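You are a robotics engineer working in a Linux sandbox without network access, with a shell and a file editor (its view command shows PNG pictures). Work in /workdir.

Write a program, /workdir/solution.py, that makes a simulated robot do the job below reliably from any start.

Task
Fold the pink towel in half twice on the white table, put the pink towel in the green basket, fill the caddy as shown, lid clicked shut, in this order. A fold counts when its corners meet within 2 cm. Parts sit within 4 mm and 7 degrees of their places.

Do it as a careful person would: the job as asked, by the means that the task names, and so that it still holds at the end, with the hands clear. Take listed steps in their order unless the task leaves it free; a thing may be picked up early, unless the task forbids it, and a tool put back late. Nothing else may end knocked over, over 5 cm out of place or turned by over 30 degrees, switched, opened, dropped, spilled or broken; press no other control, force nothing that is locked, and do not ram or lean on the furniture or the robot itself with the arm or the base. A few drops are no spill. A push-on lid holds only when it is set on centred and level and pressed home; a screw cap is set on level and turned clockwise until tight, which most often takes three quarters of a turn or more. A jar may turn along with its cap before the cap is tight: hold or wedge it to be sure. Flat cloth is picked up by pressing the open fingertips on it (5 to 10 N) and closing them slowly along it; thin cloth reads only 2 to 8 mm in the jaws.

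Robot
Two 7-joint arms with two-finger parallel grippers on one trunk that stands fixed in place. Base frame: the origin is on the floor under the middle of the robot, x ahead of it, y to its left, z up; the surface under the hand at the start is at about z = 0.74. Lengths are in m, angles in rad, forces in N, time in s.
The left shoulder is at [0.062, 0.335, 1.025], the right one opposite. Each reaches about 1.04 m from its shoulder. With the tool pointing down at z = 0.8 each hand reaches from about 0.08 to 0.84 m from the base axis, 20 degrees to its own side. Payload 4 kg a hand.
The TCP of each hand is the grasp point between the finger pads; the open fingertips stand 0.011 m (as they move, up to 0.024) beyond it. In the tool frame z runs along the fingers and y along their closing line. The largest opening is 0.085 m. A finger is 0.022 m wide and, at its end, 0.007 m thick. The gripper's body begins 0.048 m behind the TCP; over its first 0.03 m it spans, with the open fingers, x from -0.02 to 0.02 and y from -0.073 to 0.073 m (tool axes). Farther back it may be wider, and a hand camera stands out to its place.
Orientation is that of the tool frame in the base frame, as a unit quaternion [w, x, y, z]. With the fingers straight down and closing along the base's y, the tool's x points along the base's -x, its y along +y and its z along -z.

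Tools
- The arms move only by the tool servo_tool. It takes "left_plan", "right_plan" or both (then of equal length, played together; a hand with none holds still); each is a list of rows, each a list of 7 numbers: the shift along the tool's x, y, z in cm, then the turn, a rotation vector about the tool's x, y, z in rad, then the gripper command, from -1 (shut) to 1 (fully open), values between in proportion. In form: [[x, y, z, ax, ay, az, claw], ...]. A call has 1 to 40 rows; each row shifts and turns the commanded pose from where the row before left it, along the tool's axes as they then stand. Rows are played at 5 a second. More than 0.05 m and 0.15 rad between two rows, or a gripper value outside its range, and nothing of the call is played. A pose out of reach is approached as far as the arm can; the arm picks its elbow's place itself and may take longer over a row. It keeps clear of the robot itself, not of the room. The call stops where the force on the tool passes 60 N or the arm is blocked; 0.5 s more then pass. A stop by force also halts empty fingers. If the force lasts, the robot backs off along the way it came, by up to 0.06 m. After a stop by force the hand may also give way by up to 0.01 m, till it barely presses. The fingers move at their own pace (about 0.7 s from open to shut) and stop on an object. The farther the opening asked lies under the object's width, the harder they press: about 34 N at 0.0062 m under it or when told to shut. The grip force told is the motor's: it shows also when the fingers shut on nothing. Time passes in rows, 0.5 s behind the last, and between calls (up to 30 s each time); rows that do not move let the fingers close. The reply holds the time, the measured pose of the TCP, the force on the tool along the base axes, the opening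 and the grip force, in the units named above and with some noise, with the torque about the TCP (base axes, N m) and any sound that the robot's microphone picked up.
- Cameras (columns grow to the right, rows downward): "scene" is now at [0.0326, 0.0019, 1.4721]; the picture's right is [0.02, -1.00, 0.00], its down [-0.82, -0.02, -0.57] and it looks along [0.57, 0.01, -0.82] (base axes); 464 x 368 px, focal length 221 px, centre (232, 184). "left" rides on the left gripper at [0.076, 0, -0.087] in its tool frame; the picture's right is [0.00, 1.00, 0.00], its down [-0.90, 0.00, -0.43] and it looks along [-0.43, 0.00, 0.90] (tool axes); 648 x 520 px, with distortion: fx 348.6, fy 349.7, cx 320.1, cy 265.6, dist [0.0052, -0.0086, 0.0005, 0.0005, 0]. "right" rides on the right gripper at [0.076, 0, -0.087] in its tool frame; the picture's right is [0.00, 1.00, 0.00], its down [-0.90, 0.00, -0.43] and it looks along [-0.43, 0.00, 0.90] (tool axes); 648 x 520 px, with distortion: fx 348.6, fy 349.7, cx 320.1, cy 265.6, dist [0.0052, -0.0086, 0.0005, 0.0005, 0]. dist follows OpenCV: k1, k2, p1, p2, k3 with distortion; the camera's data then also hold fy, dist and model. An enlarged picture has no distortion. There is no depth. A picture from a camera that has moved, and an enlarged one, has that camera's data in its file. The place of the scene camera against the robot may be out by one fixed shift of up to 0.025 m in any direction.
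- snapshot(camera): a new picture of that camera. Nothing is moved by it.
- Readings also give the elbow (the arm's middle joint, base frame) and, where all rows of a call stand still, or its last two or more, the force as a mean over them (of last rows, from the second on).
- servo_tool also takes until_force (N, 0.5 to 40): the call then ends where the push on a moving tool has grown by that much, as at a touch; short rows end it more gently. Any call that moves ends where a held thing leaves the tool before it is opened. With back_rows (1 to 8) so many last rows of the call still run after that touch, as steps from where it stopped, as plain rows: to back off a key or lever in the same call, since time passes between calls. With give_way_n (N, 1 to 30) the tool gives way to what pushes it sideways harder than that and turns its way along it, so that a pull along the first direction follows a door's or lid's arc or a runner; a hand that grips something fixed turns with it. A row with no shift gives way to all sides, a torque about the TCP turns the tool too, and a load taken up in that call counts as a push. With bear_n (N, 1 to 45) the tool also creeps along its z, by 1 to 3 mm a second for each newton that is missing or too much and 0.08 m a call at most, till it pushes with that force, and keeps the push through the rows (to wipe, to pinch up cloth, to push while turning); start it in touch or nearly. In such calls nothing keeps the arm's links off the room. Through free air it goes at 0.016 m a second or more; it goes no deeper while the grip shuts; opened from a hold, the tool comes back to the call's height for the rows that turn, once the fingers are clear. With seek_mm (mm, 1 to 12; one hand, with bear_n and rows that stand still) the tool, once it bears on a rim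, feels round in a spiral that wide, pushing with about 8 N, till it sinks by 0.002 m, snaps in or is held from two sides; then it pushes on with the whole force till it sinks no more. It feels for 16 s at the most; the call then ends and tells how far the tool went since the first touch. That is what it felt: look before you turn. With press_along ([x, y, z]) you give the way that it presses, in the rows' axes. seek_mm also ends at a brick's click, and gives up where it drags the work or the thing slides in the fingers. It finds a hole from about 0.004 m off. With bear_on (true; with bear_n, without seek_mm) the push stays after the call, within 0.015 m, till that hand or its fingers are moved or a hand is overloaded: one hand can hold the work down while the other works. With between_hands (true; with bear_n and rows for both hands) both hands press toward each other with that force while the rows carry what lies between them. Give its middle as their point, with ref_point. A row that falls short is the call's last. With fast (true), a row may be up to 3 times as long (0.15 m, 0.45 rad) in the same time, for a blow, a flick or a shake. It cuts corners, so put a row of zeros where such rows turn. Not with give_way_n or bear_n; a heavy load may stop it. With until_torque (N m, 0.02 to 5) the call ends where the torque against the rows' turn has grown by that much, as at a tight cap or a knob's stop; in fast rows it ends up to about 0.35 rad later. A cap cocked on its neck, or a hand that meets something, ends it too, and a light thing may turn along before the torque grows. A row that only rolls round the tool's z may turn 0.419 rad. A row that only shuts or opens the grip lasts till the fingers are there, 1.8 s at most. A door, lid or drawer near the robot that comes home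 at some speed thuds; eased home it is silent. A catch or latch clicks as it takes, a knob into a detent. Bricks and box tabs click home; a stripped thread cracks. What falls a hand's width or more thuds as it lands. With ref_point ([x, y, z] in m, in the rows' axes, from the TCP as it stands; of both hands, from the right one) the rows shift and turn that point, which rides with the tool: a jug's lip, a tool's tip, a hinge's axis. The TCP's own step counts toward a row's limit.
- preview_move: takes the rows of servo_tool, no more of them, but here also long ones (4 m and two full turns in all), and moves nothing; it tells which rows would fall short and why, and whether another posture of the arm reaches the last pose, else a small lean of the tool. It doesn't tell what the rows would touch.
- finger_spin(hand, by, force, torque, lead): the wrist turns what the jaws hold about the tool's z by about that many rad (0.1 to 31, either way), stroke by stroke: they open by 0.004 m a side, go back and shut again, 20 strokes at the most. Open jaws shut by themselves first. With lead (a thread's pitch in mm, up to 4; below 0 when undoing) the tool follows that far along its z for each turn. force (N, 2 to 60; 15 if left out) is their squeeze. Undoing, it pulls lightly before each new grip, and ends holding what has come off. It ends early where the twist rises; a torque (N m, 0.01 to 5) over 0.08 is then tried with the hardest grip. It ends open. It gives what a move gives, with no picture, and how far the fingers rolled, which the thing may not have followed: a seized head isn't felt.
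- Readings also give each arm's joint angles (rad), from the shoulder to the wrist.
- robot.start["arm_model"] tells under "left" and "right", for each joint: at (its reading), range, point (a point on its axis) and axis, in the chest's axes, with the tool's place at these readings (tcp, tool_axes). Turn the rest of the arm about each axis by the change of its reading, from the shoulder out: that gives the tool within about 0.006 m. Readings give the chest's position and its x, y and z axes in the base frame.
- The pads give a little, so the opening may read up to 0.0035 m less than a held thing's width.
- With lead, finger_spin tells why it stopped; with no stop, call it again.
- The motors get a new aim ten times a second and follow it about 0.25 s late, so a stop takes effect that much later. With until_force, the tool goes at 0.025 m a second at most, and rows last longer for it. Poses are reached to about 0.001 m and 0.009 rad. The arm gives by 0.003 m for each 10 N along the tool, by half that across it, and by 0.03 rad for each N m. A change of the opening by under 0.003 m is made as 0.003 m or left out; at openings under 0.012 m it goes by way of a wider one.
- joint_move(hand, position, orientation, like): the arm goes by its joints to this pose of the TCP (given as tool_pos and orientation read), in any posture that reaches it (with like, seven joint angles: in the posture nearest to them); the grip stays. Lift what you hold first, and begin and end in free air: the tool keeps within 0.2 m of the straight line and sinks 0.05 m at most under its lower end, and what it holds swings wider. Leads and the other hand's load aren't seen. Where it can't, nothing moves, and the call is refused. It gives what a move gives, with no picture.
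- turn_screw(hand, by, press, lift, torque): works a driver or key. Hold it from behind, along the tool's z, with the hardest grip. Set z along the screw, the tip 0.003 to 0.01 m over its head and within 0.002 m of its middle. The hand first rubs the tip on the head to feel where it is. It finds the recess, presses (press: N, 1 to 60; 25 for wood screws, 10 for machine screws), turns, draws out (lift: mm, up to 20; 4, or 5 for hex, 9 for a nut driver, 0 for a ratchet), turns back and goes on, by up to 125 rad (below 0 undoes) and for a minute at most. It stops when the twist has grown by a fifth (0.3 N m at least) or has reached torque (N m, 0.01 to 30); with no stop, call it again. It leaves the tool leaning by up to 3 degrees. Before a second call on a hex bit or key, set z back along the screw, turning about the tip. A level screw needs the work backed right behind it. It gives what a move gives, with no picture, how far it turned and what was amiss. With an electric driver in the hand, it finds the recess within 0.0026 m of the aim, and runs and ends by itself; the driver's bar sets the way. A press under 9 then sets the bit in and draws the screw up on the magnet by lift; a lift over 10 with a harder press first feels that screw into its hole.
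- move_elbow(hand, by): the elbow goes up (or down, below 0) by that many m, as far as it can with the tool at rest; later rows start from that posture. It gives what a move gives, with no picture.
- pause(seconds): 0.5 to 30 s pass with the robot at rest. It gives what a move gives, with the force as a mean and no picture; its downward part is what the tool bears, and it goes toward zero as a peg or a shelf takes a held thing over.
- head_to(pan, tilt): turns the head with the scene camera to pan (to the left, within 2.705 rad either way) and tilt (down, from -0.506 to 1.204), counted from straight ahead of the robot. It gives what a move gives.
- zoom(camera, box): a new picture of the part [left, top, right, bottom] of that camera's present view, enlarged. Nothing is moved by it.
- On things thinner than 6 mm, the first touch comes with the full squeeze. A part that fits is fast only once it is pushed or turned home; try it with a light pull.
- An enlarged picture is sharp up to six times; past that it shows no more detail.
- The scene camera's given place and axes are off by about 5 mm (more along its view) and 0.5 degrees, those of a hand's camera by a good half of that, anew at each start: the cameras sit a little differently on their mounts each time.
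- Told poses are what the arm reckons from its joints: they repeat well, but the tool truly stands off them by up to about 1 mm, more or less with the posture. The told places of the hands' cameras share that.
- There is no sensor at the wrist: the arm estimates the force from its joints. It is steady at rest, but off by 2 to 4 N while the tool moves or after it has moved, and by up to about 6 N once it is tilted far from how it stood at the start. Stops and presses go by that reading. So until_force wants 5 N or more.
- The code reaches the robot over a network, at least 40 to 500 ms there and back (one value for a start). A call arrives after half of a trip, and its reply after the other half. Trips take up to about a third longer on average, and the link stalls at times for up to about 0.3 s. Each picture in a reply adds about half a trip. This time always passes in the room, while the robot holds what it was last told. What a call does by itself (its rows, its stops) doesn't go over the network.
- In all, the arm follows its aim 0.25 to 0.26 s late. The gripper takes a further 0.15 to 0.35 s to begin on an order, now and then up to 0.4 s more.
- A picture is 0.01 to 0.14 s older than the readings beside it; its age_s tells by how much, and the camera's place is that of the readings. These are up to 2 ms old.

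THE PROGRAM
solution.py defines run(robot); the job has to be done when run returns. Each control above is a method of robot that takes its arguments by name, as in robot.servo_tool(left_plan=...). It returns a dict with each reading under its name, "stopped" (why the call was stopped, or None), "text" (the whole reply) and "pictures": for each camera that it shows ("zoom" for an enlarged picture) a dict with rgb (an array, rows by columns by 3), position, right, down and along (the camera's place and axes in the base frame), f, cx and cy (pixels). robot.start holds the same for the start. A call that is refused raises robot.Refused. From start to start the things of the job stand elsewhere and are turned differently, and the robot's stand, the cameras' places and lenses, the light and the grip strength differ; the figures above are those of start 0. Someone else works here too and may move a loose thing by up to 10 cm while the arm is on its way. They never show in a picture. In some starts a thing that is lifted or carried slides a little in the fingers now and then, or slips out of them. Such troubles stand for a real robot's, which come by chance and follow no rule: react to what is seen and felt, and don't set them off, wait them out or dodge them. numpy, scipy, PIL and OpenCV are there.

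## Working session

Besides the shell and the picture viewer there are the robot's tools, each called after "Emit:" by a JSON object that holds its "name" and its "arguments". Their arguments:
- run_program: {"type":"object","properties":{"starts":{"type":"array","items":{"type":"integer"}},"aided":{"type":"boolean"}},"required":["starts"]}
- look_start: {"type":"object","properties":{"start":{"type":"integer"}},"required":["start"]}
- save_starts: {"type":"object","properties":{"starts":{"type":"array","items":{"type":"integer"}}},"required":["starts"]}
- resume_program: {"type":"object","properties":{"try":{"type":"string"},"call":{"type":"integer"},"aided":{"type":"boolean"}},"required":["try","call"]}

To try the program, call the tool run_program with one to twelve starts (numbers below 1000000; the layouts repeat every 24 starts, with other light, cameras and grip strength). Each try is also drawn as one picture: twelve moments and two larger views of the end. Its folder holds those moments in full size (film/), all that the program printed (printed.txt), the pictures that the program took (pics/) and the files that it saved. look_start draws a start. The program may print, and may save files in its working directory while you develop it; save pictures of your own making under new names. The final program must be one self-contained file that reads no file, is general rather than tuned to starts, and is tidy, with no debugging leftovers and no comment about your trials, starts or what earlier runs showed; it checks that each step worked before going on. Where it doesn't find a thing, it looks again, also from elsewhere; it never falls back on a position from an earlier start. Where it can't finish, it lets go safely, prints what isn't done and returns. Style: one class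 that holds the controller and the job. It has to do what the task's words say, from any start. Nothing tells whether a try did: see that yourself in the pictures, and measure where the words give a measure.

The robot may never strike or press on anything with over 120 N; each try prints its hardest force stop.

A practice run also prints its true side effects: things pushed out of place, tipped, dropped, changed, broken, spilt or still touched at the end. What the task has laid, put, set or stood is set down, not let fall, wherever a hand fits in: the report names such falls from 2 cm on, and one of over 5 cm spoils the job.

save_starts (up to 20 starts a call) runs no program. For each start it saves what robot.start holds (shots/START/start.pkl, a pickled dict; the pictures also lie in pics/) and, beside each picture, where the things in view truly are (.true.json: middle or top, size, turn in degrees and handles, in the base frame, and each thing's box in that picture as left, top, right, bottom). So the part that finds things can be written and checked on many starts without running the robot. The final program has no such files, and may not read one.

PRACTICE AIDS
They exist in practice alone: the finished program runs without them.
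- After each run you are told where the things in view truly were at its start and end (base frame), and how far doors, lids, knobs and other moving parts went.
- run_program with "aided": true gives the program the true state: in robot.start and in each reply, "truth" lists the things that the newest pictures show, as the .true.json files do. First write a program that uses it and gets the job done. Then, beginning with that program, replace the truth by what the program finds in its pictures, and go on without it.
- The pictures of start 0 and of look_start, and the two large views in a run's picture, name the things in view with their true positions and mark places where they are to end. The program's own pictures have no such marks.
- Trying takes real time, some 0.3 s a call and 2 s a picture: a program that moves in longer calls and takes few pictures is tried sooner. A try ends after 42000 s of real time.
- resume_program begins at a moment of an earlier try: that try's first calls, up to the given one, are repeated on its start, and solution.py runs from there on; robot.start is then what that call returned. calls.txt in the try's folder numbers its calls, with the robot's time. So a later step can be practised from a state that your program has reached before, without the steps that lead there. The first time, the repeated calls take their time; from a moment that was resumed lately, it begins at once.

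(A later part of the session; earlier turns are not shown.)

```bash
cd /workdir && cat src/e_towel.py
```

```text
    # ------------------------------------------------------------------ the towel

    def in_lane(self, ahead, aside=0.0):
        return np.array([self.lane.front + ahead, self.lane.middle[1] + aside])

    def see_towel(self, z=CLOTH_Z):
        """The towel's outline and corners in a new picture of the scene camera; it looks further afield if need be."""
        for half in (0.26, 0.5):
            self.view = self.overview(self.lane.middle, half)
            outline, corners = towel_in(self.view, self.lane.middle, half + 0.06, z)
            if outline is not None and area(outline) > 0.008 and np.abs(outline.mean(0) - self.lane.middle).max() < half:
                return outline, corners
        raise RuntimeError("the towel is not to be seen")

    def cloth_pose(self, hand, tips, inward, lean=0.15):
        """A waypoint of a hand that holds a corner, from which the cloth runs towards the heading inward."""
        return self.reaching(hand, tips, inward + self.facing[hand], lean * way(inward))

    def edge_poses(self, middle, z, span, inward=0.0, splay=math.pi / 4):
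        """Waypoints of both hands with an edge between them, from which the cloth runs towards the heading inward."""
        return {hand: self.cloth_pose(hand, at(middle + SIDE[hand] * span / 2 * across(way(inward)), z),
                                      inward - SIDE[hand] * max(splay, 0.4 * self.facing[hand])) for hand in HANDS}

    def holds(self, hand):
        return self.opening[hand] == 0 and self.gap(hand) > HELD_GAP

    def carry(self, waypoints, step=0.035):
        """Leads the hands that hold the towel through waypoints, each given by hand, and checks their hold."""
        stop = self.follow({hand: [waypoint[hand] for waypoint in waypoints] for hand in waypoints[0]}, step)
        if not all(self.holds(hand) for hand in waypoints[0]):
            raise RuntimeError("the towel slipped")
        if stop:
            raise RuntimeError(f"the towel could not be carried: {stop}")

    def let_go(self, *hands, width=0.05):
        """Opens the hands slowly, one after the other, and lifts them off the cloth."""
        for hand in hands:
            place = self.pose(hand)[0]
            self.follow({hand: [(place + 2e-4 * (1 + row) * UP, None, max(opening, self.gap(hand)))
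                                for row, opening in enumerate(np.arange(0.012, width + 0.001, 0.005))]}, rest=1)
        self.follow({hand: [(self.pose(hand)[0] + 0.06 * UP, None, None)] for hand in hands}, step=0.025)

    def astride(self, hand, corner, grab, height):
        """A waypoint with the open fingers on both sides of a corner, and where their tips are to meet the table."""
        lean = grab.leans[hand] * corner.inward
        yaw = heading(corner.inward) + self.facing[hand]
        axes = self.reaching(hand, at(corner.tip + grab.bite * corner.inward, TABLE_Z), yaw, lean, grab.width,
                             corner.inward)[1]
        tilt = axes[:2, 2] @ corner.inward
        tips = at(corner.tip + (grab.bite + 0.03 * max(tilt, 0)) * corner.inward, grab.depth + 0.011 * abs(tilt))
        if height:
            return self.reaching(hand, tips + height * UP, *yaw_and_lean(axes), grab.width)
        return tips - fingertip(grab.width) * axes[:, 2], axes, grab.width

    def seen_anew(self, hand, corner, z):
        """The corner as the hand's own camera shows it."""
        def unlike(other):
            return np.linalg.norm(other.tip - corner.tip) + 0.05 * np.linalg.norm(other.inward - corner.inward)

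        found = towel_in(self.picture(hand), corner.tip, 0.17, z)[1]
        if not found or min(map(unlike, found)) > 0.13:
            raise RuntimeError("the towel's corner is gone")
        return min(found, key=unlike)

    def gather(self, hands, grab):
        """Shuts the fingers slowly along the table; two hands draw together by what they gather of their edge."""
        starts, width = {hand: self.pose(hand) for hand in hands}, grab.width
        openings = [*np.arange(width - 0.005, 0.011, -0.005), 0.0, 0.0, 0.0]
        paths = {hand: [] for hand in hands}
        for hand, (place, axes) in starts.items():
            closer = grab.bite / 2 * unit((starts[OTHER[hand]][0] - place) * [1, 1, 0]) if len(hands) == 2 else np.zeros(3)
            for lagging, opening in zip([width, width] + openings, openings):
                back = (fingertip(lagging) - fingertip(width)) * axes[:, 2] + 1e-4 * len(paths[hand]) * axes[:, 0]
                paths[hand].append((place - back + grab.ease * UP + closer * (1 - opening / width), None, opening))
        for first in range(0, len(openings), 6):
            self.follow({hand: path[first:first + 6] for hand, path in paths.items()}, rest=2 * (first + 6 >= len(openings)))

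    def come_over(self, corners, grab):
        """Brings the hands over their corners from their own sides, so that the arms keep clear of each other."""
        for hand, corner in corners.items():
            place, axes, _ = self.astride(hand, corner, grab, 0.09)
            apart = 0.06 * unit(corner.tip - corners[OTHER[hand]].tip) if len(corners) == 2 else np.zeros(2)
            if hand == "right" and self.holds("left"):
                apart[1] -= np.clip(corner.tip[1] - self.lane.right - 0.1, 0, 0.15)
            self.swing(hand, place + at(apart, 0), axes)
            if apart[1] < -0.07:
                self.move(hand, place + at(apart, 0.03), axes)

    def take_corners(self, corners, grab, look=True):
        """Takes a corner of the towel in each of the given hands, with as many layers as the grab is meant for."""
        self.come_over(corners, grab)
        grab = SimpleNamespace(**vars(grab))
        for attempt in range(3):
            for glance in range(3):
                self.follow({hand: [self.astride(hand, corner, grab, 0.09)] for hand, corner in corners.items()})
                before = corners
                corners = {hand: self.seen_anew(hand, corner, grab.level) if look else corner
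                           for hand, corner in before.items()}
                errors = [corners[hand].tip - before[hand].tip for hand in corners]
                if look and attempt == glance == 0:
                    self.scene_errors += [self.scene_shift + error for error in errors if np.linalg.norm(error) < 0.04]
                    self.scene_shift = np.median(self.scene_errors or [self.scene_shift], axis=0)
                if np.linalg.norm(errors, axis=1).max() < 0.03:
                    break
            self.follow({hand: [self.astride(hand, corner, grab, 0.035)] for hand, corner in corners.items()})
            self.follow({hand: [self.astride(hand, corner, grab, 0)] for hand, corner in corners.items()},
                        step=0.005, until_force=grab.force)
            if all(self.tips(hand)[2] < grab.ceiling for hand in corners):
                self.gather(list(corners), grab)
            gaps = [self.gap(hand) for hand in corners]
            least, most = grab.gaps if attempt < 2 else (HELD_GAP, 0.03)
            if least < min(gaps) and max(gaps) < most:
                self.bite.update({hand: grab.bite for hand in corners})
                return
            self.let_go(*corners, width=grab.width)
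            if most < max(gaps) < 0.03:
                grab.ease += 0.003
            else:
                grab.ease, grab.bite, grab.width = grab.ease / 3, grab.bite + 0.004, min(grab.width + 0.008, 0.084)
        raise RuntimeError("the towel's corner could not be gripped")

    def lift_towel(self, hint=None):
        """Hangs the towel from the left hand, by its flattest corner at the front right or near a hinted place."""
        def doubt(corner):
            distance = corner.tip.sum() if hint is None else np.linalg.norm(corner.tip - hint)
            return corner.flaw / 0.0007 + abs(corner.angle - 1.54) / 0.2 + distance / 0.06

        tried = []
        for attempt in range(5):
            self.park(*HANDS)
            outline, corners = self.see_towel()
            corners = [corner for corner in corners if all(math.dist(corner.tip, tip) > 0.03 for tip in tried)]
            try:
                if attempt >= 2 or not corners:
                    corner = SimpleNamespace(tip=outline.mean(0) + [0, GRABS["top"].bite], inward=way(-math.pi / 2))
                    return self.lift_by(corner, GRABS["top"], outline.mean(0), look=False)
                corner = min(corners, key=doubt)
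                tried.append(corner.tip)
                return self.lift_by(corner, GRABS["first"], outline.mean(0))
            except RuntimeError as setback:
                print("Trying again:", setback)
                self.hands_free()
        raise RuntimeError("the towel could not be lifted")

    def lift_by(self, corner, grab, middle, look=True):
        grab = SimpleNamespace(**vars(grab))
        self.facing["left"] = math.pi * (abs(self.roll("left", at(corner.tip, 0.8), tool_axes(heading(corner.inward)))) > 2.55)
        while grab.bite < 0.05 and (corner.tip + grab.bite * corner.inward)[1] < self.lane.right + 0.02:
            grab.bite += 0.005
        self.take_corners({"left": corner}, grab, look)
        self.hang_aside(middle)

    def hang_aside(self, middle):
        """Lifts the towel over its middle, and then out of the right hand's way."""
        tips, inward = self.tips("left"), yaw_and_lean(self.pose("left")[1])[0] - self.facing["left"]
        self.carry([{"left": self.cloth_pose("left", place, angle, 0.0)} for place, angle in (
            (at(tips[:2] + 0.3 * (middle - tips[:2]), max(tips[2], 0.87)), inward), (at(middle, 1.08), inward),
            (at(self.in_lane(0.08, 0.05), 1.19), -math.pi / 2), (at(self.in_lane(0.08, 0.22), 1.19), -math.pi / 2))],
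            0.045)

    def trail(self, length):
        """Drags the towel, which hangs down that far, to the left over the table; gives its outline and its corners."""
        self.park("right")
        self.carry([{"left": self.cloth_pose("left", at(self.in_lane(0.12, aside * length - 0.11), TABLE_Z + up * length),
                                             -math.pi / 2, 0.0)}
                    for aside, up in ((0, 1.09), (0, 1), (0.27, 0.89), (0.89, 0.47))], 0.04)
        return self.see_towel()

    def opposite_corner(self, other_end):
        """Lays out the corner opposite the one by which the towel hangs; while it hangs by none, takes its other end."""
        for _ in range(5):
            outline, corners = self.trail(HANGING_LENGTH)
            corners = sorted((corner for corner in corners if corner.angle < 2.0 and corner.tip[1] < self.lane.middle[1] + 0.1),
                             key=lambda corner: corner.tip[1])
            lengths = [math.dist(at(corner.tip, CLOTH_Z), self.tips("left")) + self.bite["left"] for corner in corners]
            if lengths and lengths[0] > max([0.36] + [length + 0.03 for length in lengths[1:]]) and not other_end:
                return corners[0]
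            end, other_end = outline[np.argmin(outline[:, 1])], False
            if end[1] > self.lane.middle[1] + 0.04:
                length = math.dist(at(end, CLOTH_Z), self.tips("left")) + 0.03
                self.hang_aside(self.in_lane(0.12, 0.1))
                outline = self.trail(length)[0]
                end = outline[np.argmin(outline[:, 1])]
            self.carry([{"left": self.cloth_pose("left", at(self.tips("left")[:2] + [0, 0.03], 0.795), -math.pi / 2, 0.0)}])
            self.let_go("left")
            self.lift_towel(end)
        raise RuntimeError("the towel's opposite corner does not lie free")

    def hang_anew(self):
        """After a setback, hangs the towel from the left hand again; a folded one by its top layer's corner."""
        if self.holds("right") or self.tips("right")[2] < TRAVEL_Z:
            self.follow({"right": [(None, None, max(0.04, self.gap("right")))]}, rest=2)
            self.shift("right", [-0.01, -0.05, 0.06], step=0.025)
        self.park("right")
        corner, self.stack = self.stack, None
        if self.holds("left"):
            self.hang_aside(self.in_lane(0.12))
        elif corner is not None:
            self.lift_by(corner, GRABS["top"], corner.tip + 0.1 * corner.inward, look=False)
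        else:
            self.lift_towel()

    def spread_out(self, opposite):
        """From the towel hanging by one corner, by way of a triangle, to the towel lying open."""
        self.facing["right"] = 0.0
        self.take_corners({"right": opposite}, GRABS["single"])
        span = np.linalg.norm(TOWEL) - sum(self.bite.values()) - 0.004
        self.carry([self.edge_poses(self.in_lane(ahead, span / 2 - 0.15), z, share * span, splay=math.pi / 2)
                    for ahead, z, share in ((0.11, 0.88, 0.82), (0.08, 0.99, 0.9), (-0.01, 0.975, 1), (0.01, 0.94, 1),
                                            (0.24, 0.8, 1), (0.26, 0.79, 1))])
        hand, corner = self.upper_corner()
        self.let_go(hand)
        self.facing[hand] = 0.0
        self.take_corners({hand: corner}, GRABS["single"])
        self.hang_and_lay()

    def upper_corner(self):
        """The free corner of the triangle's upper flap, and the hand at the end of its long edge."""
        found = []
        for corner, hand in itertools.product(self.see_towel()[1], HANDS):
            edge = self.tips(hand)[:2] - corner.tip
            lengths = [np.linalg.norm(self.tips(end)[:2] - corner.tip) + self.bite[end] for end in (hand, OTHER[hand])]
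            if np.abs(lengths - TOWEL + 0.015).sum() < 0.07:
                found.append((crease(self.view, corner.tip + 0.35 * edge, corner.tip + 0.65 * edge), hand, corner))
        if not found:
            raise RuntimeError("the towel did not open into a triangle")
        return max(found, key=lambda candidate: candidate[0])[1:]

    def span(self):
        """How far apart the hands are when a short edge is straight between them."""
        return TOWEL[1] - 0.72 * sum(self.bite.values()) - 0.008

    def hang_and_lay(self):
        """Lifts the towel by the short edge between the hands and lays it down till it lies flat and free.

        Drawn away from the robot it shows its other edge; drawn back, the edge between the hands lies flat too.
        """
        def through(*stations):
            return [self.edge_poses(self.in_lane(ahead), z, self.span()) for ahead, z in stations]

        for _ in range(3):
            left, right = (self.tips(hand)[:2] for hand in HANDS)
            middle, inward = (left + right) / 2, heading(left - right) - math.pi / 2
            start = min(np.linalg.norm(left - right), self.span())
            self.carry([self.edge_poses(middle + 0.02 * way(inward), 0.83, start, inward),
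                        self.edge_poses((middle + self.in_lane(0.15)) / 2, 0.96, start, inward / 2)]
                       + through((0.12, 1.11), (-0.03, 1.11), (-0.02, 1.07), (0.285, 0.835)))
            left, right = self.near_corners()
            if left is not None and (left.tip[0] + right.tip[0]) / 2 < self.in_lane(0.085)[0]:
                break
        else:
            raise RuntimeError("the towel does not come to lie flat")
        self.carry(through((0.2, 0.97), (0.22, 1.1), (0.35, 1.1)))
        self.call("pause", seconds=1.0)
        self.carry(through((0.345, 1.07), (0.22, 0.985), (0.05, 0.83), (0.0, 0.768)), 0.03)
        self.let_go("right", "left")

    def near_corners(self):
        """The left and the right corner of the open towel's near edge, if that lies flat."""
        corners = self.see_towel()[1]
        left, right = (min((corner for corner in corners if abs(corner.angle - math.pi / 2) < 0.35
                            and corner.inward @ way(-SIDE[hand] * math.pi / 4) > 0.8),
                           key=lambda corner: corner.tip[0], default=None) for hand in HANDS)
        if left is None or right is None or abs(math.dist(left.tip, right.tip) - TOWEL[1]) > 0.025:
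            return None, None
        return left, right

    def rectangle(self, middle, size, z):
        """The corners of the towel, which has to lie as a rectangle of that size; counter-clockwise from the near left.

        It takes two pictures with the hand turned differently, so that the way its camera sits cancels out.
        """
        self.park("right")
        found, turns = [], []
        for yaw in (0.4, -math.pi / 2):
            picture = self.look("left", at(middle, z), 0.16 + 0.75 * max(size), yaw)
            corners, fullness = quadrangle(picture, middle, z)
            sides = np.linalg.norm(corners - np.roll(corners, 1, 0), axis=1)
            if fullness < 0.95 or np.abs(sides - np.tile(size, 2)).max() > 0.025:
                raise RuntimeError("the towel does not lie as an even rectangle")
            middle = corners.mean(0)
            found.append(corners @ [1, 1j])
            turns.append(np.exp(1j * yaw_and_lean(self.pose("left")[1])[0]))
        corners = (found[0] * turns[1] - found[1] * turns[0]) / (turns[1] - turns[0])
        return np.column_stack([corners.real, corners.imag])

    def fold(self, plan, corners):
        """Pinches the towel along its middle, lifts it so that both halves hang, and lays these down on each other."""
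        def waypoints(place, z, drag, lean=0.0):
            return {hand: self.reaching(hand, at(place + aside * across(way(drag)), z), drag + facing, -lean * way(drag))
                    for hand, (aside, facing) in plan.hands.items()}

        upper, lower = (corners[list(numbers)].mean(0) for numbers in plan.meeting)
        drag, middle = heading(lower - upper) + plan.skew, corners.mean(0)
        middle = middle + (((upper + lower) / 2 - middle) @ way(drag) - plan.lead) * way(drag)
        self.facing, self.stack = {hand: 0.0 for hand in HANDS}, None
        self.take_corners({hand: SimpleNamespace(tip=middle + aside * across(way(drag)), inward=way(drag + facing))
                           for hand, (aside, facing) in plan.hands.items()}, GRABS[plan.grab], look=False)
        end, length = self.in_lane(*plan.end), plan.hanging
        self.carry([waypoints(middle, 0.8, drag), waypoints(middle, 0.78 + length, drag),
                    waypoints(end - 1.48 * length * way(plan.drag), 0.77 + length, plan.drag)], 0.02)
        self.call("pause", seconds=1.0)
        self.carry([waypoints(end - back * length * way(plan.drag), 0.755 + up * length, plan.drag, share * plan.lean)
                    for back, up, share in ((1.42, 0.97, 0), (0.97, 0.77, 0.4), (0.58, 0.45, 0.75), (0.2, 0.13, 1), (0, 0, 1))],
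                   0.02)
        starts = {hand: self.pose(hand) for hand in plan.hands}
        self.follow({hand: [(place + 0.008 * plan.lean * UP, None, self.gap(hand) + 0.022),
                            (place + 0.008 * plan.lean * UP + 1e-4 * UP, None, None),
                            (place + 0.008 * plan.lean * UP + 2e-4 * UP, None, None),
                            (place - 0.05 * axes[:, 2], None, None)] for hand, (place, axes) in starts.items()}, step=0.01)
        return self.rectangle(end - 0.45 * length * way(plan.drag), plan.size, plan.level)

    def corner_view(self, corner):
        """A picture from straight above a corner of the folded towel."""
        place, axes, _ = self.reaching("left", at(corner.tip + [0, 0.075], 0.86), -math.pi / 2, opening=FULL_OPENING)
        self.swing("left", place, axes, FULL_OPENING)
        self.move("left", place, axes)
        return self.picture("left")

    def check_corners(self, corner, limit):
        """Finds the folded towel's open corner near a place, and checks that its layers meet there."""
        for _ in range(2):
            picture, before = self.corner_view(corner), corner.tip
            for reach in (0.045, 0.015):
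                ahead, over = way(heading(corner.inward) + math.pi / 4), way(heading(corner.inward) + 3 * math.pi / 4)
                left = border(picture, corner.tip + 0.01 * ahead, corner.tip + 0.13 * ahead, reach, 0.753)
                near = border(picture, corner.tip - 0.1 * over, corner.tip - 0.01 * over, reach, 0.753)
                if left is None or near is None:
                    raise RuntimeError("the folded towel's edges are not to be seen")
                ways = unit(left[1] - left[0]), unit(near[0] - near[1])
                along = np.linalg.solve(np.column_stack([ways[0], -ways[1]]), near[0] - left[0])[0]
                corner = SimpleNamespace(tip=left[0] + along * ways[0], inward=unit(ways[0] + ways[1]))
            if math.dist(corner.tip, before) < 0.02:
                break
        self.stack = corner
        return corner

    def fold_and_stow(self):
        """Folds the towel twice and lays it into the basket; after any setback it is hung up and spread out again."""
        self.lift_towel()
        self.move_caddy()
        unopened = 0
        for attempt in range(10):
            try:
                if attempt:
                    self.hang_anew()
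                unopened += 1
                self.spread_out(self.opposite_corner(other_end=unopened % 3 == 0))
                unopened = 0
                return self.fold_twice()
            except (RuntimeError, self.robot.Refused) as setback:
                print("Starting again with the towel:", setback)
        raise RuntimeError("the towel is not folded")

    def fold_twice(self):
        corners = self.rectangle(self.in_lane(0.16), TOWEL, CLOTH_Z)
        for plan in FOLDS:
            corners = self.fold(plan, corners)
            self.stack = corner_at(corners, 2)
        corner = self.check_corners(self.stack, 0.02)
        self.find_basket(self.basket[0])
        self.check_corners(self.put_in_basket(corner), 0.02)

    def put_in_basket(self, corner):
        """Carries the folded towel by its four corners and lays it into the basket; gives where these then lie."""
        middle, _, yaw = self.basket
        self.facing["left"], self.stack = math.pi, None
        self.take_corners({"left": corner}, GRABS["stack"], look=False)
        tips, inward = self.tips("left"), yaw + 0.75 * math.pi
        end = placed(standing(middle, 0, yaw), [0.075, -0.06, 0])[:2] + self.bite["left"] * way(inward)
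        self.carry([{"left": self.reaching("left", at(place, z), angle + math.pi)} for place, z, angle in (
            (tips[:2], 0.8, heading(corner.inward)), (tips[:2] + 0.04 * corner.inward, 0.95, inward),
            (end + 0.11 * way(inward), 0.95, inward), (end + 0.11 * way(inward), 0.9, inward),
            (end + 0.02 * way(inward), 0.8, inward), (end, tips[2] + 0.006, inward))], 0.025)
        self.let_go("left", width=GRABS["stack"].width)
        return SimpleNamespace(tip=end - self.bite["left"] * way(inward), inward=way(inward))
```

Emit:
{"name": "run_program", "arguments": {"starts": [0,3,5,8,12,18,21,23], "aided": true}}

```text
start 0: the program ran to its end; ended at 728 s after 271 calls; force stops 0; side effects: none; picture: runs/066_start0/film.png
truly, at the start (base frame, m): pink towel middle [0.487, -0.048, 0.757], its own corners [[0.515, -0.036, 0.743], [0.418, 0.044, 0.744], [0.443, -0.177, 0.743], [0.621, -0.115, 0.744]], 42% lying open; white table top [0.73, -0.31, 0.74], turned -90.0 degrees; green basket top [0.473, 0.22, 0.744], turned -94.0 degrees; wash caddy middle [0.661, -0.01, 0.758], turned -83.0 degrees; blue soap dish middle [0.439, -0.246, 0.754], turned -102.0 degrees; yellow soap middle [0.416, -0.356, 0.757], turned -102.0 degrees; red tooth mug middle [0.657, -0.263, 0.788], turned 134.0 degrees; toothpaste tube middle [0.496, -0.453, 0.802], turned -17.0 degrees; wooden comb middle [0.559, -0.389, 0.819], turned -102.0 degrees; orange toothbrush middle [0.61, -0.415, 0.833], turned -102.0 degrees; soap dish lid middle [0.532, -0.256, 0.755], turned -96.0 degrees; grey toiletries tray middle [0.521, -0.319, 0.762], turned -102.0 degrees; green basket middle [0.473, 0.22, 0.76], turned -94.0 degrees; wash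 caddy leaflet middle [0.867, -0.018, 0.873], turned -95.0 degrees
truly, at the end (base frame, m): pink towel middle [0.515, -0.009, 0.745], its own corners [[0.356, 0.111, 0.763], [0.343, -0.124, 0.743], [0.679, -0.135, 0.743], [0.668, 0.121, 0.743]], 92% lying open; white table top [0.73, -0.31, 0.74], turned -90.0 degrees; green basket top [0.476, 0.229, 0.744], turned -95.0 degrees; wash caddy middle [0.435, -0.659, 0.758], turned -90.0 degrees; blue soap dish middle [0.439, -0.246, 0.754], turned -102.0 degrees; yellow soap middle [0.416, -0.356, 0.757], turned -102.0 degrees; red tooth mug middle [0.586, -0.575, 0.784], turned 45.0 degrees; toothpaste tube middle [0.496, -0.453, 0.802], turned -17.0 degrees; wooden comb middle [0.558, -0.388, 0.819], turned -102.0 degrees; orange toothbrush middle [0.61, -0.415, 0.833], turned -102.0 degrees; soap dish lid middle [0.532, -0.256, 0.755], turned -96.0 degrees; green basket middle [0.476, 0.229, 0.76], turned -95.0 degrees; grey toiletries tray middle [0.521, -0.319, 0.762], turned -102.0 degrees
Starting again with the towel: the towel does not lie as an even rectangle
Starting again with the towel: the towel does not lie as an even rectangle
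Trying again: the towel slipped
Trying again: the towel's corner is gone
Starting again with the towel: the towel does not lie as an even rectangle
END SystemError('enough')

start 3: the program ran to its end; ended at 938 s after 352 calls; force stops 0; side effects: none; picture: runs/066_start3/film.png
truly, at the start (base frame, m): pink towel middle [0.555, 0.229, 0.773], its own corners [[0.596, 0.264, 0.755], [0.495, 0.32, 0.744], [0.494, 0.099, 0.743], [0.672, 0.168, 0.744]], 38% lying open; white table top [0.78, -0.11, 0.74], turned -90.0 degrees; green basket top [0.515, 0.506, 0.744], turned -96.0 degrees; wash caddy middle [0.633, 0.239, 0.758], turned -142.0 degrees; blue soap dish middle [0.451, -0.083, 0.754], turned -87.0 degrees; yellow soap middle [0.458, -0.196, 0.757], turned -87.0 degrees; red tooth mug middle [0.59, 0.034, 0.784], turned 170.0 degrees; toothpaste tube middle [0.521, -0.236, 0.806], turned 159.0 degrees; wooden comb middle [0.606, -0.189, 0.819], turned -87.0 degrees; orange toothbrush middle [0.661, -0.2, 0.833], turned -87.0 degrees; soap dish lid middle [0.566, -0.083, 0.755], turned 63.0 degrees; grey toiletries tray middle [0.549, -0.132, 0.762], turned -87.0 degrees; green basket middle [0.515, 0.506, 0.76], turned -96.0 degrees; wash caddy leaflet middle [0.89, 0.142, 0.873], turned -92.0 degrees
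truly, at the end (base frame, m): pink towel middle [0.552, 0.168, 0.759], its own corners [[0.62, 0.099, 0.753], [0.624, 0.127, 0.755], [0.64, 0.131, 0.75], [0.619, 0.118, 0.743]], 25% lying open; white table top [0.78, -0.11, 0.74], turned -90.0 degrees; green basket top [0.515, 0.506, 0.744], turned -96.0 degrees; wash caddy middle [0.48, -0.469, 0.758], turned -89.0 degrees; blue soap dish middle [0.451, -0.083, 0.754], turned -87.0 degrees; yellow soap middle [0.458, -0.196, 0.757], turned -87.0 degrees; red tooth mug middle [0.63, -0.386, 0.784], turned 40.0 degrees; toothpaste tube middle [0.521, -0.236, 0.806], turned 159.0 degrees; wooden comb middle [0.606, -0.189, 0.819], turned -87.0 degrees; orange toothbrush middle [0.661, -0.2, 0.833], turned -87.0 degrees; soap dish lid middle [0.566, -0.083, 0.755], turned 63.0 degrees; grey toiletries tray middle [0.549, -0.132, 0.762], turned -87.0 degrees; wash caddy leaflet middle [0.89, 0.142, 0.873], turned -92.0 degrees; green basket middle [0.515, 0.506, 0.76], turned -96.0 degrees
Starting again with the towel: the towel does not lie as an even rectangle
Starting again with the towel: the towel does not lie as an even rectangle
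Starting again with the towel: the towel does not lie as an even rectangle
END SystemError('enough')

start 5: the program ran to its end; ended at 730 s after 249 calls; force stops 0; side effects: none; picture: runs/066_start5/film.png
truly, at the start (base frame, m): pink towel middle [0.417, -0.001, 0.76], its own corners [[0.45, 0.016, 0.743], [0.338, 0.068, 0.746], [0.362, -0.144, 0.743], [0.491, -0.063, 0.797]], 41% lying open; white table top [0.63, -0.26, 0.74], turned -90.0 degrees; green basket top [0.392, 0.378, 0.744], turned -89.0 degrees; wash caddy middle [0.557, 0.036, 0.758], turned -97.0 degrees; blue soap dish middle [0.344, -0.21, 0.754], turned -101.0 degrees; yellow soap middle [0.322, -0.321, 0.757], turned -101.0 degrees; red tooth mug middle [0.526, -0.246, 0.788], turned -101.0 degrees; toothpaste tube middle [0.421, -0.308, 0.806], turned -86.0 degrees; wooden comb middle [0.468, -0.351, 0.819], turned -101.0 degrees; orange toothbrush middle [0.518, -0.377, 0.833], turned -101.0 degrees; soap dish lid middle [0.433, -0.227, 0.755], turned -101.0 degrees; grey toiletries tray middle [0.427, -0.282, 0.762], turned -101.0 degrees; wash caddy leaflet middle [0.733, 0.007, 0.873], turned -92.0 degrees; green basket middle [0.392, 0.378, 0.76], turned -89.0 degrees
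truly, at the end (base frame, m): pink towel middle [0.541, 0.031, 0.753], its own corners [[0.576, -0.086, 0.753], [0.573, 0.148, 0.743], [0.521, -0.075, 0.756], [0.363, 0.044, 0.75]], 38% lying open; white table top [0.63, -0.26, 0.74], turned -90.0 degrees; green basket top [0.392, 0.378, 0.744], turned -89.0 degrees; wash caddy middle [0.409, -0.621, 0.758], turned -90.0 degrees; blue soap dish middle [0.344, -0.21, 0.754], turned -101.0 degrees; yellow soap middle [0.322, -0.321, 0.757], turned -101.0 degrees; red tooth mug middle [0.526, -0.246, 0.788], turned -101.0 degrees; toothpaste tube middle [0.421, -0.309, 0.806], turned -86.0 degrees; wooden comb middle [0.468, -0.351, 0.819], turned -101.0 degrees; orange toothbrush middle [0.518, -0.377, 0.833], turned -101.0 degrees; soap dish lid middle [0.433, -0.227, 0.755], turned -101.0 degrees; wash caddy leaflet middle [0.733, 0.007, 0.873], turned -92.0 degrees; grey toiletries tray middle [0.427, -0.282, 0.762], turned -101.0 degrees; green basket middle [0.392, 0.378, 0.76], turned -89.0 degrees
Starting again with the towel: the towel does not lie as an even rectangle
Starting again with the towel: the towel does not lie as an even rectangle
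Starting again with the towel: the towel does not come to lie flat
END SystemError('enough')

start 8: the program ran to its end; ended at 738 s after 301 calls; force stops 0; side effects: none; picture: runs/066_start8/film.png
truly, at the start (base frame, m): pink towel middle [0.6, -0.011, 0.763], its own corners [[0.637, -0.004, 0.743], [0.524, 0.063, 0.746], [0.547, -0.153, 0.773], [0.712, -0.018, 0.749]], 35% lying open; white table top [0.78, -0.31, 0.74], turned -90.0 degrees; green basket top [0.522, 0.251, 0.744], turned -90.0 degrees; wash caddy middle [0.65, -0.106, 0.758], turned 11.0 degrees; blue soap dish middle [0.487, -0.288, 0.754], turned -99.0 degrees; yellow soap middle [0.47, -0.4, 0.757], turned -99.0 degrees; red tooth mug middle [0.67, -0.316, 0.788], turned -99.0 degrees; toothpaste tube middle [0.695, -0.406, 0.806], turned -43.0 degrees; wooden comb middle [0.616, -0.424, 0.819], turned -99.0 degrees; orange toothbrush middle [0.667, -0.448, 0.833], turned -99.0 degrees; soap dish lid middle [0.576, -0.302, 0.755], turned -99.0 degrees; grey toiletries tray middle [0.573, -0.357, 0.762], turned -99.0 degrees; green basket middle [0.522, 0.251, 0.76], turned -90.0 degrees
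truly, at the end (base frame, m): pink towel middle [0.566, -0.056, 0.758], its own corners [[0.654, -0.082, 0.761], [0.654, -0.082, 0.743], [0.659, -0.108, 0.746], [0.634, -0.092, 0.755]], 25% lying open; white table top [0.78, -0.31, 0.74], turned -90.0 degrees; green basket top [0.521, 0.258, 0.744], turned -91.0 degrees; wash caddy middle [0.486, -0.702, 0.758], turned -90.0 degrees; blue soap dish middle [0.487, -0.288, 0.754], turned -99.0 degrees; yellow soap middle [0.47, -0.4, 0.757], turned -99.0 degrees; red tooth mug middle [0.637, -0.62, 0.784], turned 127.0 degrees; toothpaste tube middle [0.695, -0.406, 0.806], turned -43.0 degrees; wooden comb middle [0.616, -0.424, 0.819], turned -99.0 degrees; orange toothbrush middle [0.667, -0.448, 0.833], turned -99.0 degrees; soap dish lid middle [0.576, -0.302, 0.755], turned -99.0 degrees; grey toiletries tray middle [0.573, -0.357, 0.762], turned -99.0 degrees; green basket middle [0.521, 0.258, 0.76], turned -91.0 degrees; wash caddy leaflet middle [0.906, -0.089, 0.873], turned -88.0 degrees
Trying again: the towel's corner is gone
Trying again: the towel's corner is gone
Trying again: the caddy slipped
Starting again with the towel: the towel slipped
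Trying again: the towel's corner is gone
Trying again: the towel slipped
Starting again with the towel: the towel does not lie as an even rectangle
END SystemError('enough')

start 12: the program ran to its end; ended at 787 s after 291 calls; force stops 0; side effects: none; picture: runs/066_start12/film.png
truly, at the start (base frame, m): pink towel middle [0.442, 0.003, 0.757], its own corners [[0.473, 0.017, 0.743], [0.373, 0.091, 0.745], [0.355, -0.139, 0.743], [0.563, -0.077, 0.767]], 46% lying open; white table top [0.68, -0.31, 0.74], turned -90.0 degrees; green basket top [0.409, 0.326, 0.744], turned -93.0 degrees; wash caddy middle [0.586, 0.012, 0.758], turned -77.0 degrees; blue soap dish middle [0.369, -0.267, 0.754], turned -91.0 degrees; yellow soap middle [0.366, -0.38, 0.757], turned -91.0 degrees; red tooth mug middle [0.492, -0.17, 0.784], turned 160.0 degrees; toothpaste tube middle [0.446, -0.397, 0.806], turned -92.0 degrees; wooden comb middle [0.514, -0.386, 0.819], turned -91.0 degrees; orange toothbrush middle [0.568, -0.402, 0.833], turned -91.0 degrees; soap dish lid middle [0.539, -0.298, 0.755], turned -55.0 degrees; grey toiletries tray middle [0.462, -0.325, 0.762], turned -91.0 degrees; green basket middle [0.409, 0.326, 0.76], turned -93.0 degrees; wash caddy leaflet middle [0.797, -0.068, 0.873], turned -88.0 degrees
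truly, at the end (base frame, m): pink towel middle [0.445, 0.002, 0.744], its own corners [[0.609, -0.127, 0.743], [0.606, 0.132, 0.743], [0.288, 0.127, 0.776], [0.275, -0.107, 0.746]], 96% lying open; white table top [0.68, -0.31, 0.74], turned -90.0 degrees; green basket top [0.409, 0.326, 0.744], turned -93.0 degrees; wash caddy middle [0.41, -0.665, 0.758], turned -90.0 degrees; blue soap dish middle [0.369, -0.267, 0.754], turned -91.0 degrees; yellow soap middle [0.366, -0.38, 0.757], turned -91.0 degrees; red tooth mug middle [0.56, -0.591, 0.784], turned 47.0 degrees; toothpaste tube middle [0.446, -0.397, 0.806], turned -92.0 degrees; wooden comb middle [0.514, -0.386, 0.819], turned -91.0 degrees; orange toothbrush middle [0.568, -0.402, 0.833], turned -91.0 degrees; soap dish lid middle [0.539, -0.298, 0.755], turned -55.0 degrees; grey toiletries tray middle [0.462, -0.325, 0.762], turned -91.0 degrees; wash caddy leaflet middle [0.797, -0.068, 0.873], turned -88.0 degrees
Starting again with the towel: the towel does not lie as an even rectangle
Trying again: the towel slipped
Starting again with the towel: the towel does not lie as an even rectangle
Starting again with the towel: the towel does not lie as an even rectangle
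END SystemError('enough')

start 18: the program ran to its end; ended at 714 s after 265 calls; force stops 0; side effects: none; picture: runs/066_start18/film.png
truly, at the start (base frame, m): pink towel middle [0.543, 0.298, 0.765], its own corners [[0.577, 0.303, 0.743], [0.478, 0.378, 0.746], [0.502, 0.167, 0.743], [0.661, 0.222, 0.787]], 36% lying open; white table top [0.78, -0.01, 0.74], turned -90.0 degrees; green basket top [0.526, 0.603, 0.744], turned -88.0 degrees; wash caddy middle [0.624, 0.263, 0.758], turned -139.0 degrees; blue soap dish middle [0.459, 0.071, 0.754], turned -90.0 degrees; yellow soap middle [0.459, -0.042, 0.757], turned -90.0 degrees; red tooth mug middle [0.675, 0.056, 0.788], turned 46.0 degrees; toothpaste tube middle [0.522, -0.077, 0.806], turned 20.0 degrees; wooden comb middle [0.607, -0.044, 0.819], turned -90.0 degrees; orange toothbrush middle [0.661, -0.059, 0.833], turned -90.0 degrees; soap dish lid middle [0.549, 0.071, 0.755], turned -90.0 degrees; green basket middle [0.526, 0.603, 0.76], turned -88.0 degrees; grey toiletries tray middle [0.554, 0.016, 0.762], turned -90.0 degrees
truly, at the end (base frame, m): pink towel middle [0.679, 0.295, 0.752], its own corners [[0.682, 0.408, 0.752], [0.5, 0.34, 0.747], [0.698, 0.38, 0.755], [0.679, 0.173, 0.751]], 40% lying open; white table top [0.78, -0.01, 0.74], turned -90.0 degrees; green basket top [0.526, 0.615, 0.744], turned -88.0 degrees; wash caddy middle [0.485, -0.325, 0.758], turned -90.0 degrees; blue soap dish middle [0.459, 0.071, 0.754], turned -90.0 degrees; yellow soap middle [0.459, -0.042, 0.757], turned -90.0 degrees; red tooth mug middle [0.634, -0.244, 0.784], turned -67.0 degrees; toothpaste tube middle [0.522, -0.077, 0.806], turned 20.0 degrees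; wooden comb middle [0.607, -0.044, 0.819], turned -90.0 degrees; orange toothbrush middle [0.661, -0.059, 0.833], turned -90.0 degrees; soap dish lid middle [0.549, 0.071, 0.755], turned -90.0 degrees; wash caddy leaflet middle [0.865, 0.29, 0.873], turned -91.0 degrees; grey toiletries tray middle [0.554, 0.016, 0.762], turned -90.0 degrees; green basket middle [0.526, 0.615, 0.76], turned -88.0 degrees
Trying again: the towel's corner could not be gripped
Starting again with the towel: the towel's corner is gone
Starting again with the towel: the towel's corner is gone
Starting again with the towel: the towel does not come to lie flat
Starting again with the towel: the towel does not come to lie flat
END SystemError('enough')

start 21: the program ran to its end; ended at 697 s after 249 calls; force stops 0; side effects: none; picture: runs/066_start21/film.png
truly, at the start (base frame, m): pink towel middle [0.563, -0.029, 0.757], its own corners [[0.592, -0.018, 0.743], [0.5, 0.065, 0.744], [0.497, -0.156, 0.743], [0.674, -0.138, 0.745]], 43% lying open; white table top [0.78, -0.31, 0.74], turned -90.0 degrees; green basket top [0.527, 0.315, 0.744], turned -82.0 degrees; wash caddy middle [0.687, 0.014, 0.758], turned 101.0 degrees; blue soap dish middle [0.465, -0.299, 0.754], turned -89.0 degrees; yellow soap middle [0.466, -0.412, 0.757], turned -89.0 degrees; red tooth mug middle [0.679, -0.319, 0.788], turned 158.0 degrees; toothpaste tube middle [0.52, -0.183, 0.802], turned 123.0 degrees; wooden comb middle [0.614, -0.412, 0.819], turned -89.0 degrees; orange toothbrush middle [0.668, -0.427, 0.833], turned -89.0 degrees; soap dish lid middle [0.578, -0.326, 0.755], turned 76.0 degrees; green basket middle [0.527, 0.315, 0.76], turned -82.0 degrees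; grey toiletries tray middle [0.56, -0.353, 0.762], turned -89.0 degrees
truly, at the end (base frame, m): pink towel middle [0.563, -0.025, 0.755], its own corners [[0.657, -0.051, 0.761], [0.659, -0.049, 0.747], [0.657, -0.08, 0.745], [0.635, -0.063, 0.755]], 27% lying open; white table top [0.78, -0.31, 0.74], turned -90.0 degrees; green basket top [0.527, 0.315, 0.744], turned -82.0 degrees; wash caddy middle [0.487, -0.687, 0.758], turned -90.0 degrees; blue soap dish middle [0.465, -0.299, 0.754], turned -89.0 degrees; yellow soap middle [0.466, -0.412, 0.757], turned -89.0 degrees; red tooth mug middle [0.679, -0.319, 0.788], turned 158.0 degrees; toothpaste tube middle [0.633, -0.613, 0.802], turned 90.0 degrees; wooden comb middle [0.614, -0.412, 0.819], turned -89.0 degrees; orange toothbrush middle [0.668, -0.427, 0.833], turned -89.0 degrees; soap dish lid middle [0.578, -0.326, 0.755], turned 76.0 degrees; grey toiletries tray middle [0.56, -0.353, 0.762], turned -89.0 degrees; green basket middle [0.527, 0.315, 0.76], turned -82.0 degrees
Starting again with the towel: the towel does not lie as an even rectangle
Starting again with the towel: the towel does not lie as an even rectangle
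END SystemError('enough')

start 23: the program ran to its end; ended at 692 s after 229 calls; force stops 0; side effects: none; picture: runs/066_start23/film.png
truly, at the start (base frame, m): pink towel middle [0.42, 0.147, 0.766], its own corners [[0.458, 0.153, 0.743], [0.354, 0.229, 0.746], [0.383, 0.005, 0.745], [0.547, 0.114, 0.799]], 35% lying open; white table top [0.63, -0.16, 0.74], turned -90.0 degrees; green basket top [0.386, 0.478, 0.744], turned -90.0 degrees; wash caddy middle [0.5, 0.143, 0.758], turned -109.0 degrees; blue soap dish middle [0.322, -0.098, 0.754], turned -85.0 degrees; yellow soap middle [0.332, -0.21, 0.757], turned -85.0 degrees; red tooth mug middle [0.51, -0.061, 0.788], turned -149.0 degrees; toothpaste tube middle [0.412, -0.205, 0.806], turned -85.0 degrees; wooden comb middle [0.48, -0.199, 0.819], turned -85.0 degrees; orange toothbrush middle [0.536, -0.209, 0.833], turned -85.0 degrees; soap dish lid middle [0.412, -0.09, 0.755], turned -85.0 degrees; grey toiletries tray middle [0.422, -0.144, 0.762], turned -85.0 degrees; green basket middle [0.386, 0.478, 0.76], turned -90.0 degrees; wash caddy leaflet middle [0.81, 0.07, 0.873], turned -73.0 degrees
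truly, at the end (base frame, m): pink towel middle [0.426, 0.214, 0.752], its own corners [[0.41, 0.27, 0.743], [0.477, 0.07, 0.76], [0.49, 0.085, 0.752], [0.344, 0.276, 0.747]], 41% lying open; white table top [0.63, -0.16, 0.74], turned -90.0 degrees; green basket top [0.386, 0.478, 0.744], turned -90.0 degrees; wash caddy middle [0.411, -0.485, 0.758], turned -91.0 degrees; blue soap dish middle [0.322, -0.098, 0.754], turned -85.0 degrees; yellow soap middle [0.332, -0.21, 0.757], turned -85.0 degrees; red tooth mug middle [0.561, -0.399, 0.784], turned 99.0 degrees; toothpaste tube middle [0.412, -0.205, 0.806], turned -85.0 degrees; wooden comb middle [0.48, -0.199, 0.819], turned -85.0 degrees; orange toothbrush middle [0.536, -0.209, 0.833], turned -85.0 degrees; soap dish lid middle [0.412, -0.09, 0.755], turned -85.0 degrees; green basket middle [0.386, 0.478, 0.76], turned -90.0 degrees; grey toiletries tray middle [0.422, -0.144, 0.762], turned -85.0 degrees
Starting again with the towel: the towel does not lie as an even rectangle
Trying again: the towel slipped
END SystemError('enough')
```

```bash
cd /workdir; for d in runs/066_start*; do echo == $d; grep -E '##|!!|END' $d/log.txt; done
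```

```text
== runs/066_start0
[115 280s r2253]  !! rectangle RuntimeError('the towel does not lie as an even rectangle')
[115 280s r2253]  ## flat [0.343 0.138 0.762] [0.614 0.127 0.743] [0.679 -0.111 0.747] [0.342 -0.104 0.747]
[161 411s r3351]  !! rectangle RuntimeError('the towel does not lie as an even rectangle')
[161 411s r3351]  ## flat [0.357 0.129 0.768] [0.673 0.109 0.743] [0.611 -0.138 0.743] [0.333 -0.105 0.744]
[171 441s r3658]     !! carry RuntimeError('the towel slipped')
[171 441s r3658]    !! lift_by RuntimeError('the towel slipped')
[215 552s r5309]      !! seen_anew RuntimeError("the towel's corner is gone")
[215 552s r5309]     !! take_corners RuntimeError("the towel's corner is gone")
[215 552s r5309]    !! lift_by RuntimeError("the towel's corner is gone")
[263 700s r7778]  !! rectangle RuntimeError('the towel does not lie as an even rectangle')
[263 700s r7778]  ## flat [0.355 0.122 0.763] [0.678 0.124 0.743] [0.68 -0.134 0.743] [0.342 -0.122 0.743]
[271 728s r7853]  END Traceback (most recent call last):
== runs/066_start12
[107 269s r2276]  ## flat [0.291 0.138 0.743] [0.622 0.109 0.743] [0.604 -0.148 0.746] [0.269 -0.104 0.747]
[107 269s r2276]  ## rect seen-true [5 -0] [4 0] [3 -4] [-0 -10] sides [331 253 341 261]
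[127 337s r2669]  ## fold1 D-A [7 -5 3] C-B [10 -4 7] AB 257
[127 337s r2669]  ## rect seen-true [10 -1] [3 4] [3 -3] [13 -7] sides [170 261 175 263]
[143 376s r2946]  !! rectangle RuntimeError('the towel does not lie as an even rectangle')
[143 376s r2946]  ## fold2 A [0.541 -0.066 0.743] (in,left) D C B [-3 29 0] [2 30 15] [-18 19 11] spread 30
[193 512s r4499]     !! carry RuntimeError('the towel slipped')
[193 512s r4499]    !! lift_by RuntimeError('the towel slipped')
[244 653s r7159]  !! rectangle RuntimeError('the towel does not lie as an even rectangle')
[244 653s r7159]  ## flat [0.298 0.133 0.744] [0.593 0.127 0.743] [0.602 -0.131 0.743] [0.266 -0.118 0.748]
[291 786s r8575]  !! rectangle RuntimeError('the towel does not lie as an even rectangle')
[291 786s r8575]  ## flat [0.288 0.127 0.776] [0.606 0.132 0.743] [0.609 -0.127 0.743] [0.275 -0.107 0.746]
[291 786s r8575]  END Traceback (most recent call last):
== runs/066_start18
[66 136s r509]    !! take_corners RuntimeError("the towel's corner could not be gripped")
[66 136s r509]   !! lift_by RuntimeError("the towel's corner could not be gripped")
[152 365s r2988]    !! seen_anew RuntimeError("the towel's corner is gone")
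[152 365s r2988]   !! take_corners RuntimeError("the towel's corner is gone")
[152 365s r2988]  !! spread_out RuntimeError("the towel's corner is gone")
[175 441s r4035]    !! seen_anew RuntimeError("the towel's corner is gone")
[175 441s r4035]   !! take_corners RuntimeError("the towel's corner is gone")
[175 441s r4035]  !! spread_out RuntimeError("the towel's corner is gone")
[225 602s r7320]   !! hang_and_lay RuntimeError('the towel does not come to lie flat')
[225 602s r7320]  !! spread_out RuntimeError('the towel does not come to lie flat')
[258 698s r8586]   !! hang_and_lay RuntimeError('the towel does not come to lie flat')
[258 698s r8586]  !! spread_out RuntimeError('the towel does not come to lie flat')
[265 714s r8727]  END Traceback (most recent call last):
== runs/066_start21
[107 264s r2112]  ## flat [0.402 0.118 0.749] [0.728 0.108 0.743] [0.726 -0.151 0.749] [0.391 -0.125 0.747]
[107 264s r2112]  ## rect seen-true [5 -3] [1 -2] [1 0] [5 -9] sides [322 249 332 257]
[127 331s r2506]  ## fold1 D-A [10 -5 1] C-B [12 -6 9] AB 254
[127 331s r2506]  ## rect seen-true [10 -4] [0 1] [1 2] [13 -4] sides [169 258 170 254]
[142 368s r2744]  !! rectangle RuntimeError('the towel does not lie as an even rectangle')
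[142 368s r2744]  ## fold2 A [0.644 -0.088 0.746] (in,left) D C B [9 33 -1] [14 37 11] [-9 27 8] spread 40
[213 588s r5453]  ## flat [0.393 0.122 0.744] [0.722 0.12 0.743] [0.724 -0.137 0.75] [0.389 -0.129 0.748]
[213 588s r5453]  ## rect seen-true [-1 -4] [1 1] [1 2] [3 -5] sides [330 252 333 256]
[233 657s r6216]  ## fold1 D-A [13 -6 0] C-B [9 -4 12] AB 258
[233 657s r6216]  ## rect seen-true [14 -4] [1 2] [1 2] [10 -2] sides [168 256 171 255]
[248 695s r6729]  !! rectangle RuntimeError('the towel does not lie as an even rectangle')
[248 695s r6729]  ## fold2 A [0.657 -0.08 0.745] (in,left) D C B [2 31 2] [0 29 16] [-22 17 10] spread 31
[249 696s r6735]  END Traceback (most recent call last):
== runs/066_start23
[105 299s r2566]  ## flat [0.269 0.29 0.743] [0.599 0.282 0.743] [0.594 0.025 0.75] [0.259 0.046 0.745]
[105 299s r2566]  ## rect seen-true [3 -1] [7 -1] [6 -4] [4 -8] sides [334 251 337 260]
[125 385s r3020]  ## fold1 D-A [8 -6 -1] C-B [2 -7 12] AB 255
[125 385s r3020]  ## rect seen-true [14 -2] [6 4] [4 -2] [6 -9] sides [175 261 168 261]
[141 425s r3287]  !! rectangle RuntimeError('the towel does not lie as an even rectangle')
[141 425s r3287]  ## fold2 A [0.524 0.095 0.744] (in,left) D C B [1 31 0] [3 33 23] [-8 25 10] spread 33
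[171 531s r4671]     !! carry RuntimeError('the towel slipped')
[171 531s r4671]    !! lift_by RuntimeError('the towel slipped')
[228 691s r7344]  !! opposite_corner SystemError('enough')
[229 692s r7350]  END Traceback (most recent call last):
== runs/066_start3
[144 355s r3141]  !! rectangle RuntimeError('the towel does not lie as an even rectangle')
[144 355s r3141]  ## flat [0.391 0.303 0.743] [0.707 0.304 0.75] [0.706 0.048 0.745] [0.375 0.097 0.743]
[194 499s r5198]  ## flat [0.386 0.318 0.755] [0.71 0.312 0.743] [0.709 0.056 0.743] [0.375 0.074 0.751]
[194 499s r5198]  ## rect seen-true [5 -9] [-0 -2] [3 -3] [4 -9] sides [319 245 333 257]
[214 570s r5936]  ## fold1 D-A [12 -4 0] C-B [17 3 0] AB 259
[214 570s r5936]  ## rect seen-true [13 -4] [1 0] [4 -3] [21 0] sides [169 253 164 255]
[239 630s r6891]  !! rectangle RuntimeError('the towel does not lie as an even rectangle')
[239 630s r6891]  ## fold2 A [0.626 0.112 0.747] (in,left) D C B [8 34 -3] [14 43 -4] [-7 30 7] spread 45
[314 827s r8965]  ## flat [0.391 0.317 0.746] [0.716 0.304 0.754] [0.715 0.048 0.743] [0.378 0.072 0.743]
[314 827s r8965]  ## rect seen-true [6 -5] [2 4] [-0 2] [5 -5] sides [322 245 332 258]
[334 895s r9312]  ## fold1 D-A [9 -6 17] C-B [6 -11 5] AB 250
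[334 895s r9312]  ## rect seen-true [12 -2] [3 4] [1 3] [7 -8] sides [168 254 169 256]
[351 936s r9572]  !! rectangle RuntimeError('the towel does not lie as an even rectangle')
[351 936s r9572]  ## fold2 A [0.62 0.099 0.753] (in,left) D C B [-1 19 -10] [20 32 -3] [4 28 2] spread 38
[352 938s r9575]  END Traceback (most recent call last):
== runs/066_start5
[84 227s r2222]  !! rectangle RuntimeError('the towel does not lie as an even rectangle')
[84 227s r2222]  ## flat [0.277 0.209 0.764] [0.592 0.196 0.75] [0.595 -0.059 0.746] [0.266 -0.007 0.743]
[131 370s r3511]  ## flat [0.258 0.202 0.743] [0.581 0.211 0.743] [0.594 -0.048 0.745] [0.256 -0.044 0.743]
[131 370s r3511]  ## rect seen-true [3 -11] [1 -5] [1 -1] [9 -11] sides [321 246 330 255]
[152 443s r4234]  ## fold1 D-A [12 -4 1] C-B [6 -7 6] AB 254
[152 443s r4234]  ## rect seen-true [11 -5] [-1 -1] [1 3] [7 -4] sides [169 255 165 254]
[169 487s r4798]  !! rectangle RuntimeError('the towel does not lie as an even rectangle')
[169 487s r4798]  ## fold2 A [0.513 -0.011 0.743] (in,left) D C B [8 30 0] [19 37 15] [-4 28 11] spread 42
[244 715s r8233]   !! hang_and_lay RuntimeError('the towel does not come to lie flat')
[244 715s r8233]  !! spread_out RuntimeError('the towel does not come to lie flat')
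[249 729s r8397]  END Traceback (most recent call last):
== runs/066_start8
[50 102s r299]     !! seen_anew RuntimeError("the towel's corner is gone")
[50 102s r299]    !! take_corners RuntimeError("the towel's corner is gone")
[50 102s r299]   !! lift_by RuntimeError("the towel's corner is gone")
[56 115s r336]     !! seen_anew RuntimeError("the towel's corner is gone")
[56 115s r336]    !! take_corners RuntimeError("the towel's corner is gone")
[56 115s r336]   !! lift_by RuntimeError("the towel's corner is gone")
[123 273s r2044]    !! carry RuntimeError('the towel slipped')
[123 273s r2044]   !! trail RuntimeError('the towel slipped')
[123 273s r2044]  !! opposite_corner RuntimeError('the towel slipped')
[129 286s r2082]      !! seen_anew RuntimeError("the towel's corner is gone")
[129 286s r2082]     !! take_corners RuntimeError("the towel's corner is gone")
[129 286s r2082]    !! lift_by RuntimeError("the towel's corner is gone")
[195 454s r3530]     !! carry RuntimeError('the towel slipped')
[195 454s r3530]    !! lift_by RuntimeError('the towel slipped')
[265 637s r6768]  ## flat [0.392 0.078 0.744] [0.717 0.079 0.747] [0.728 -0.179 0.746] [0.393 -0.17 0.743]
[265 637s r6768]  ## rect seen-true [5 -6] [2 0] [5 -4] [1 -5] sides [323 248 339 262]
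[285 701s r7452]  ## fold1 D-A [6 1 11] C-B [10 -1 10] AB 256
[285 701s r7452]  ## rect seen-true [8 4] [2 3] [3 -0] [13 -1] sides [174 261 165 262]
[300 737s r7830]  !! rectangle RuntimeError('the towel does not lie as an even rectangle')
[300 737s r7830]  ## fold2 A [0.659 -0.108 0.746] (in,left) D C B [-5 26 -3] [-5 26 15] [-25 16 9] spread 30
[301 738s r7833]  END Traceback (most recent call last):
```

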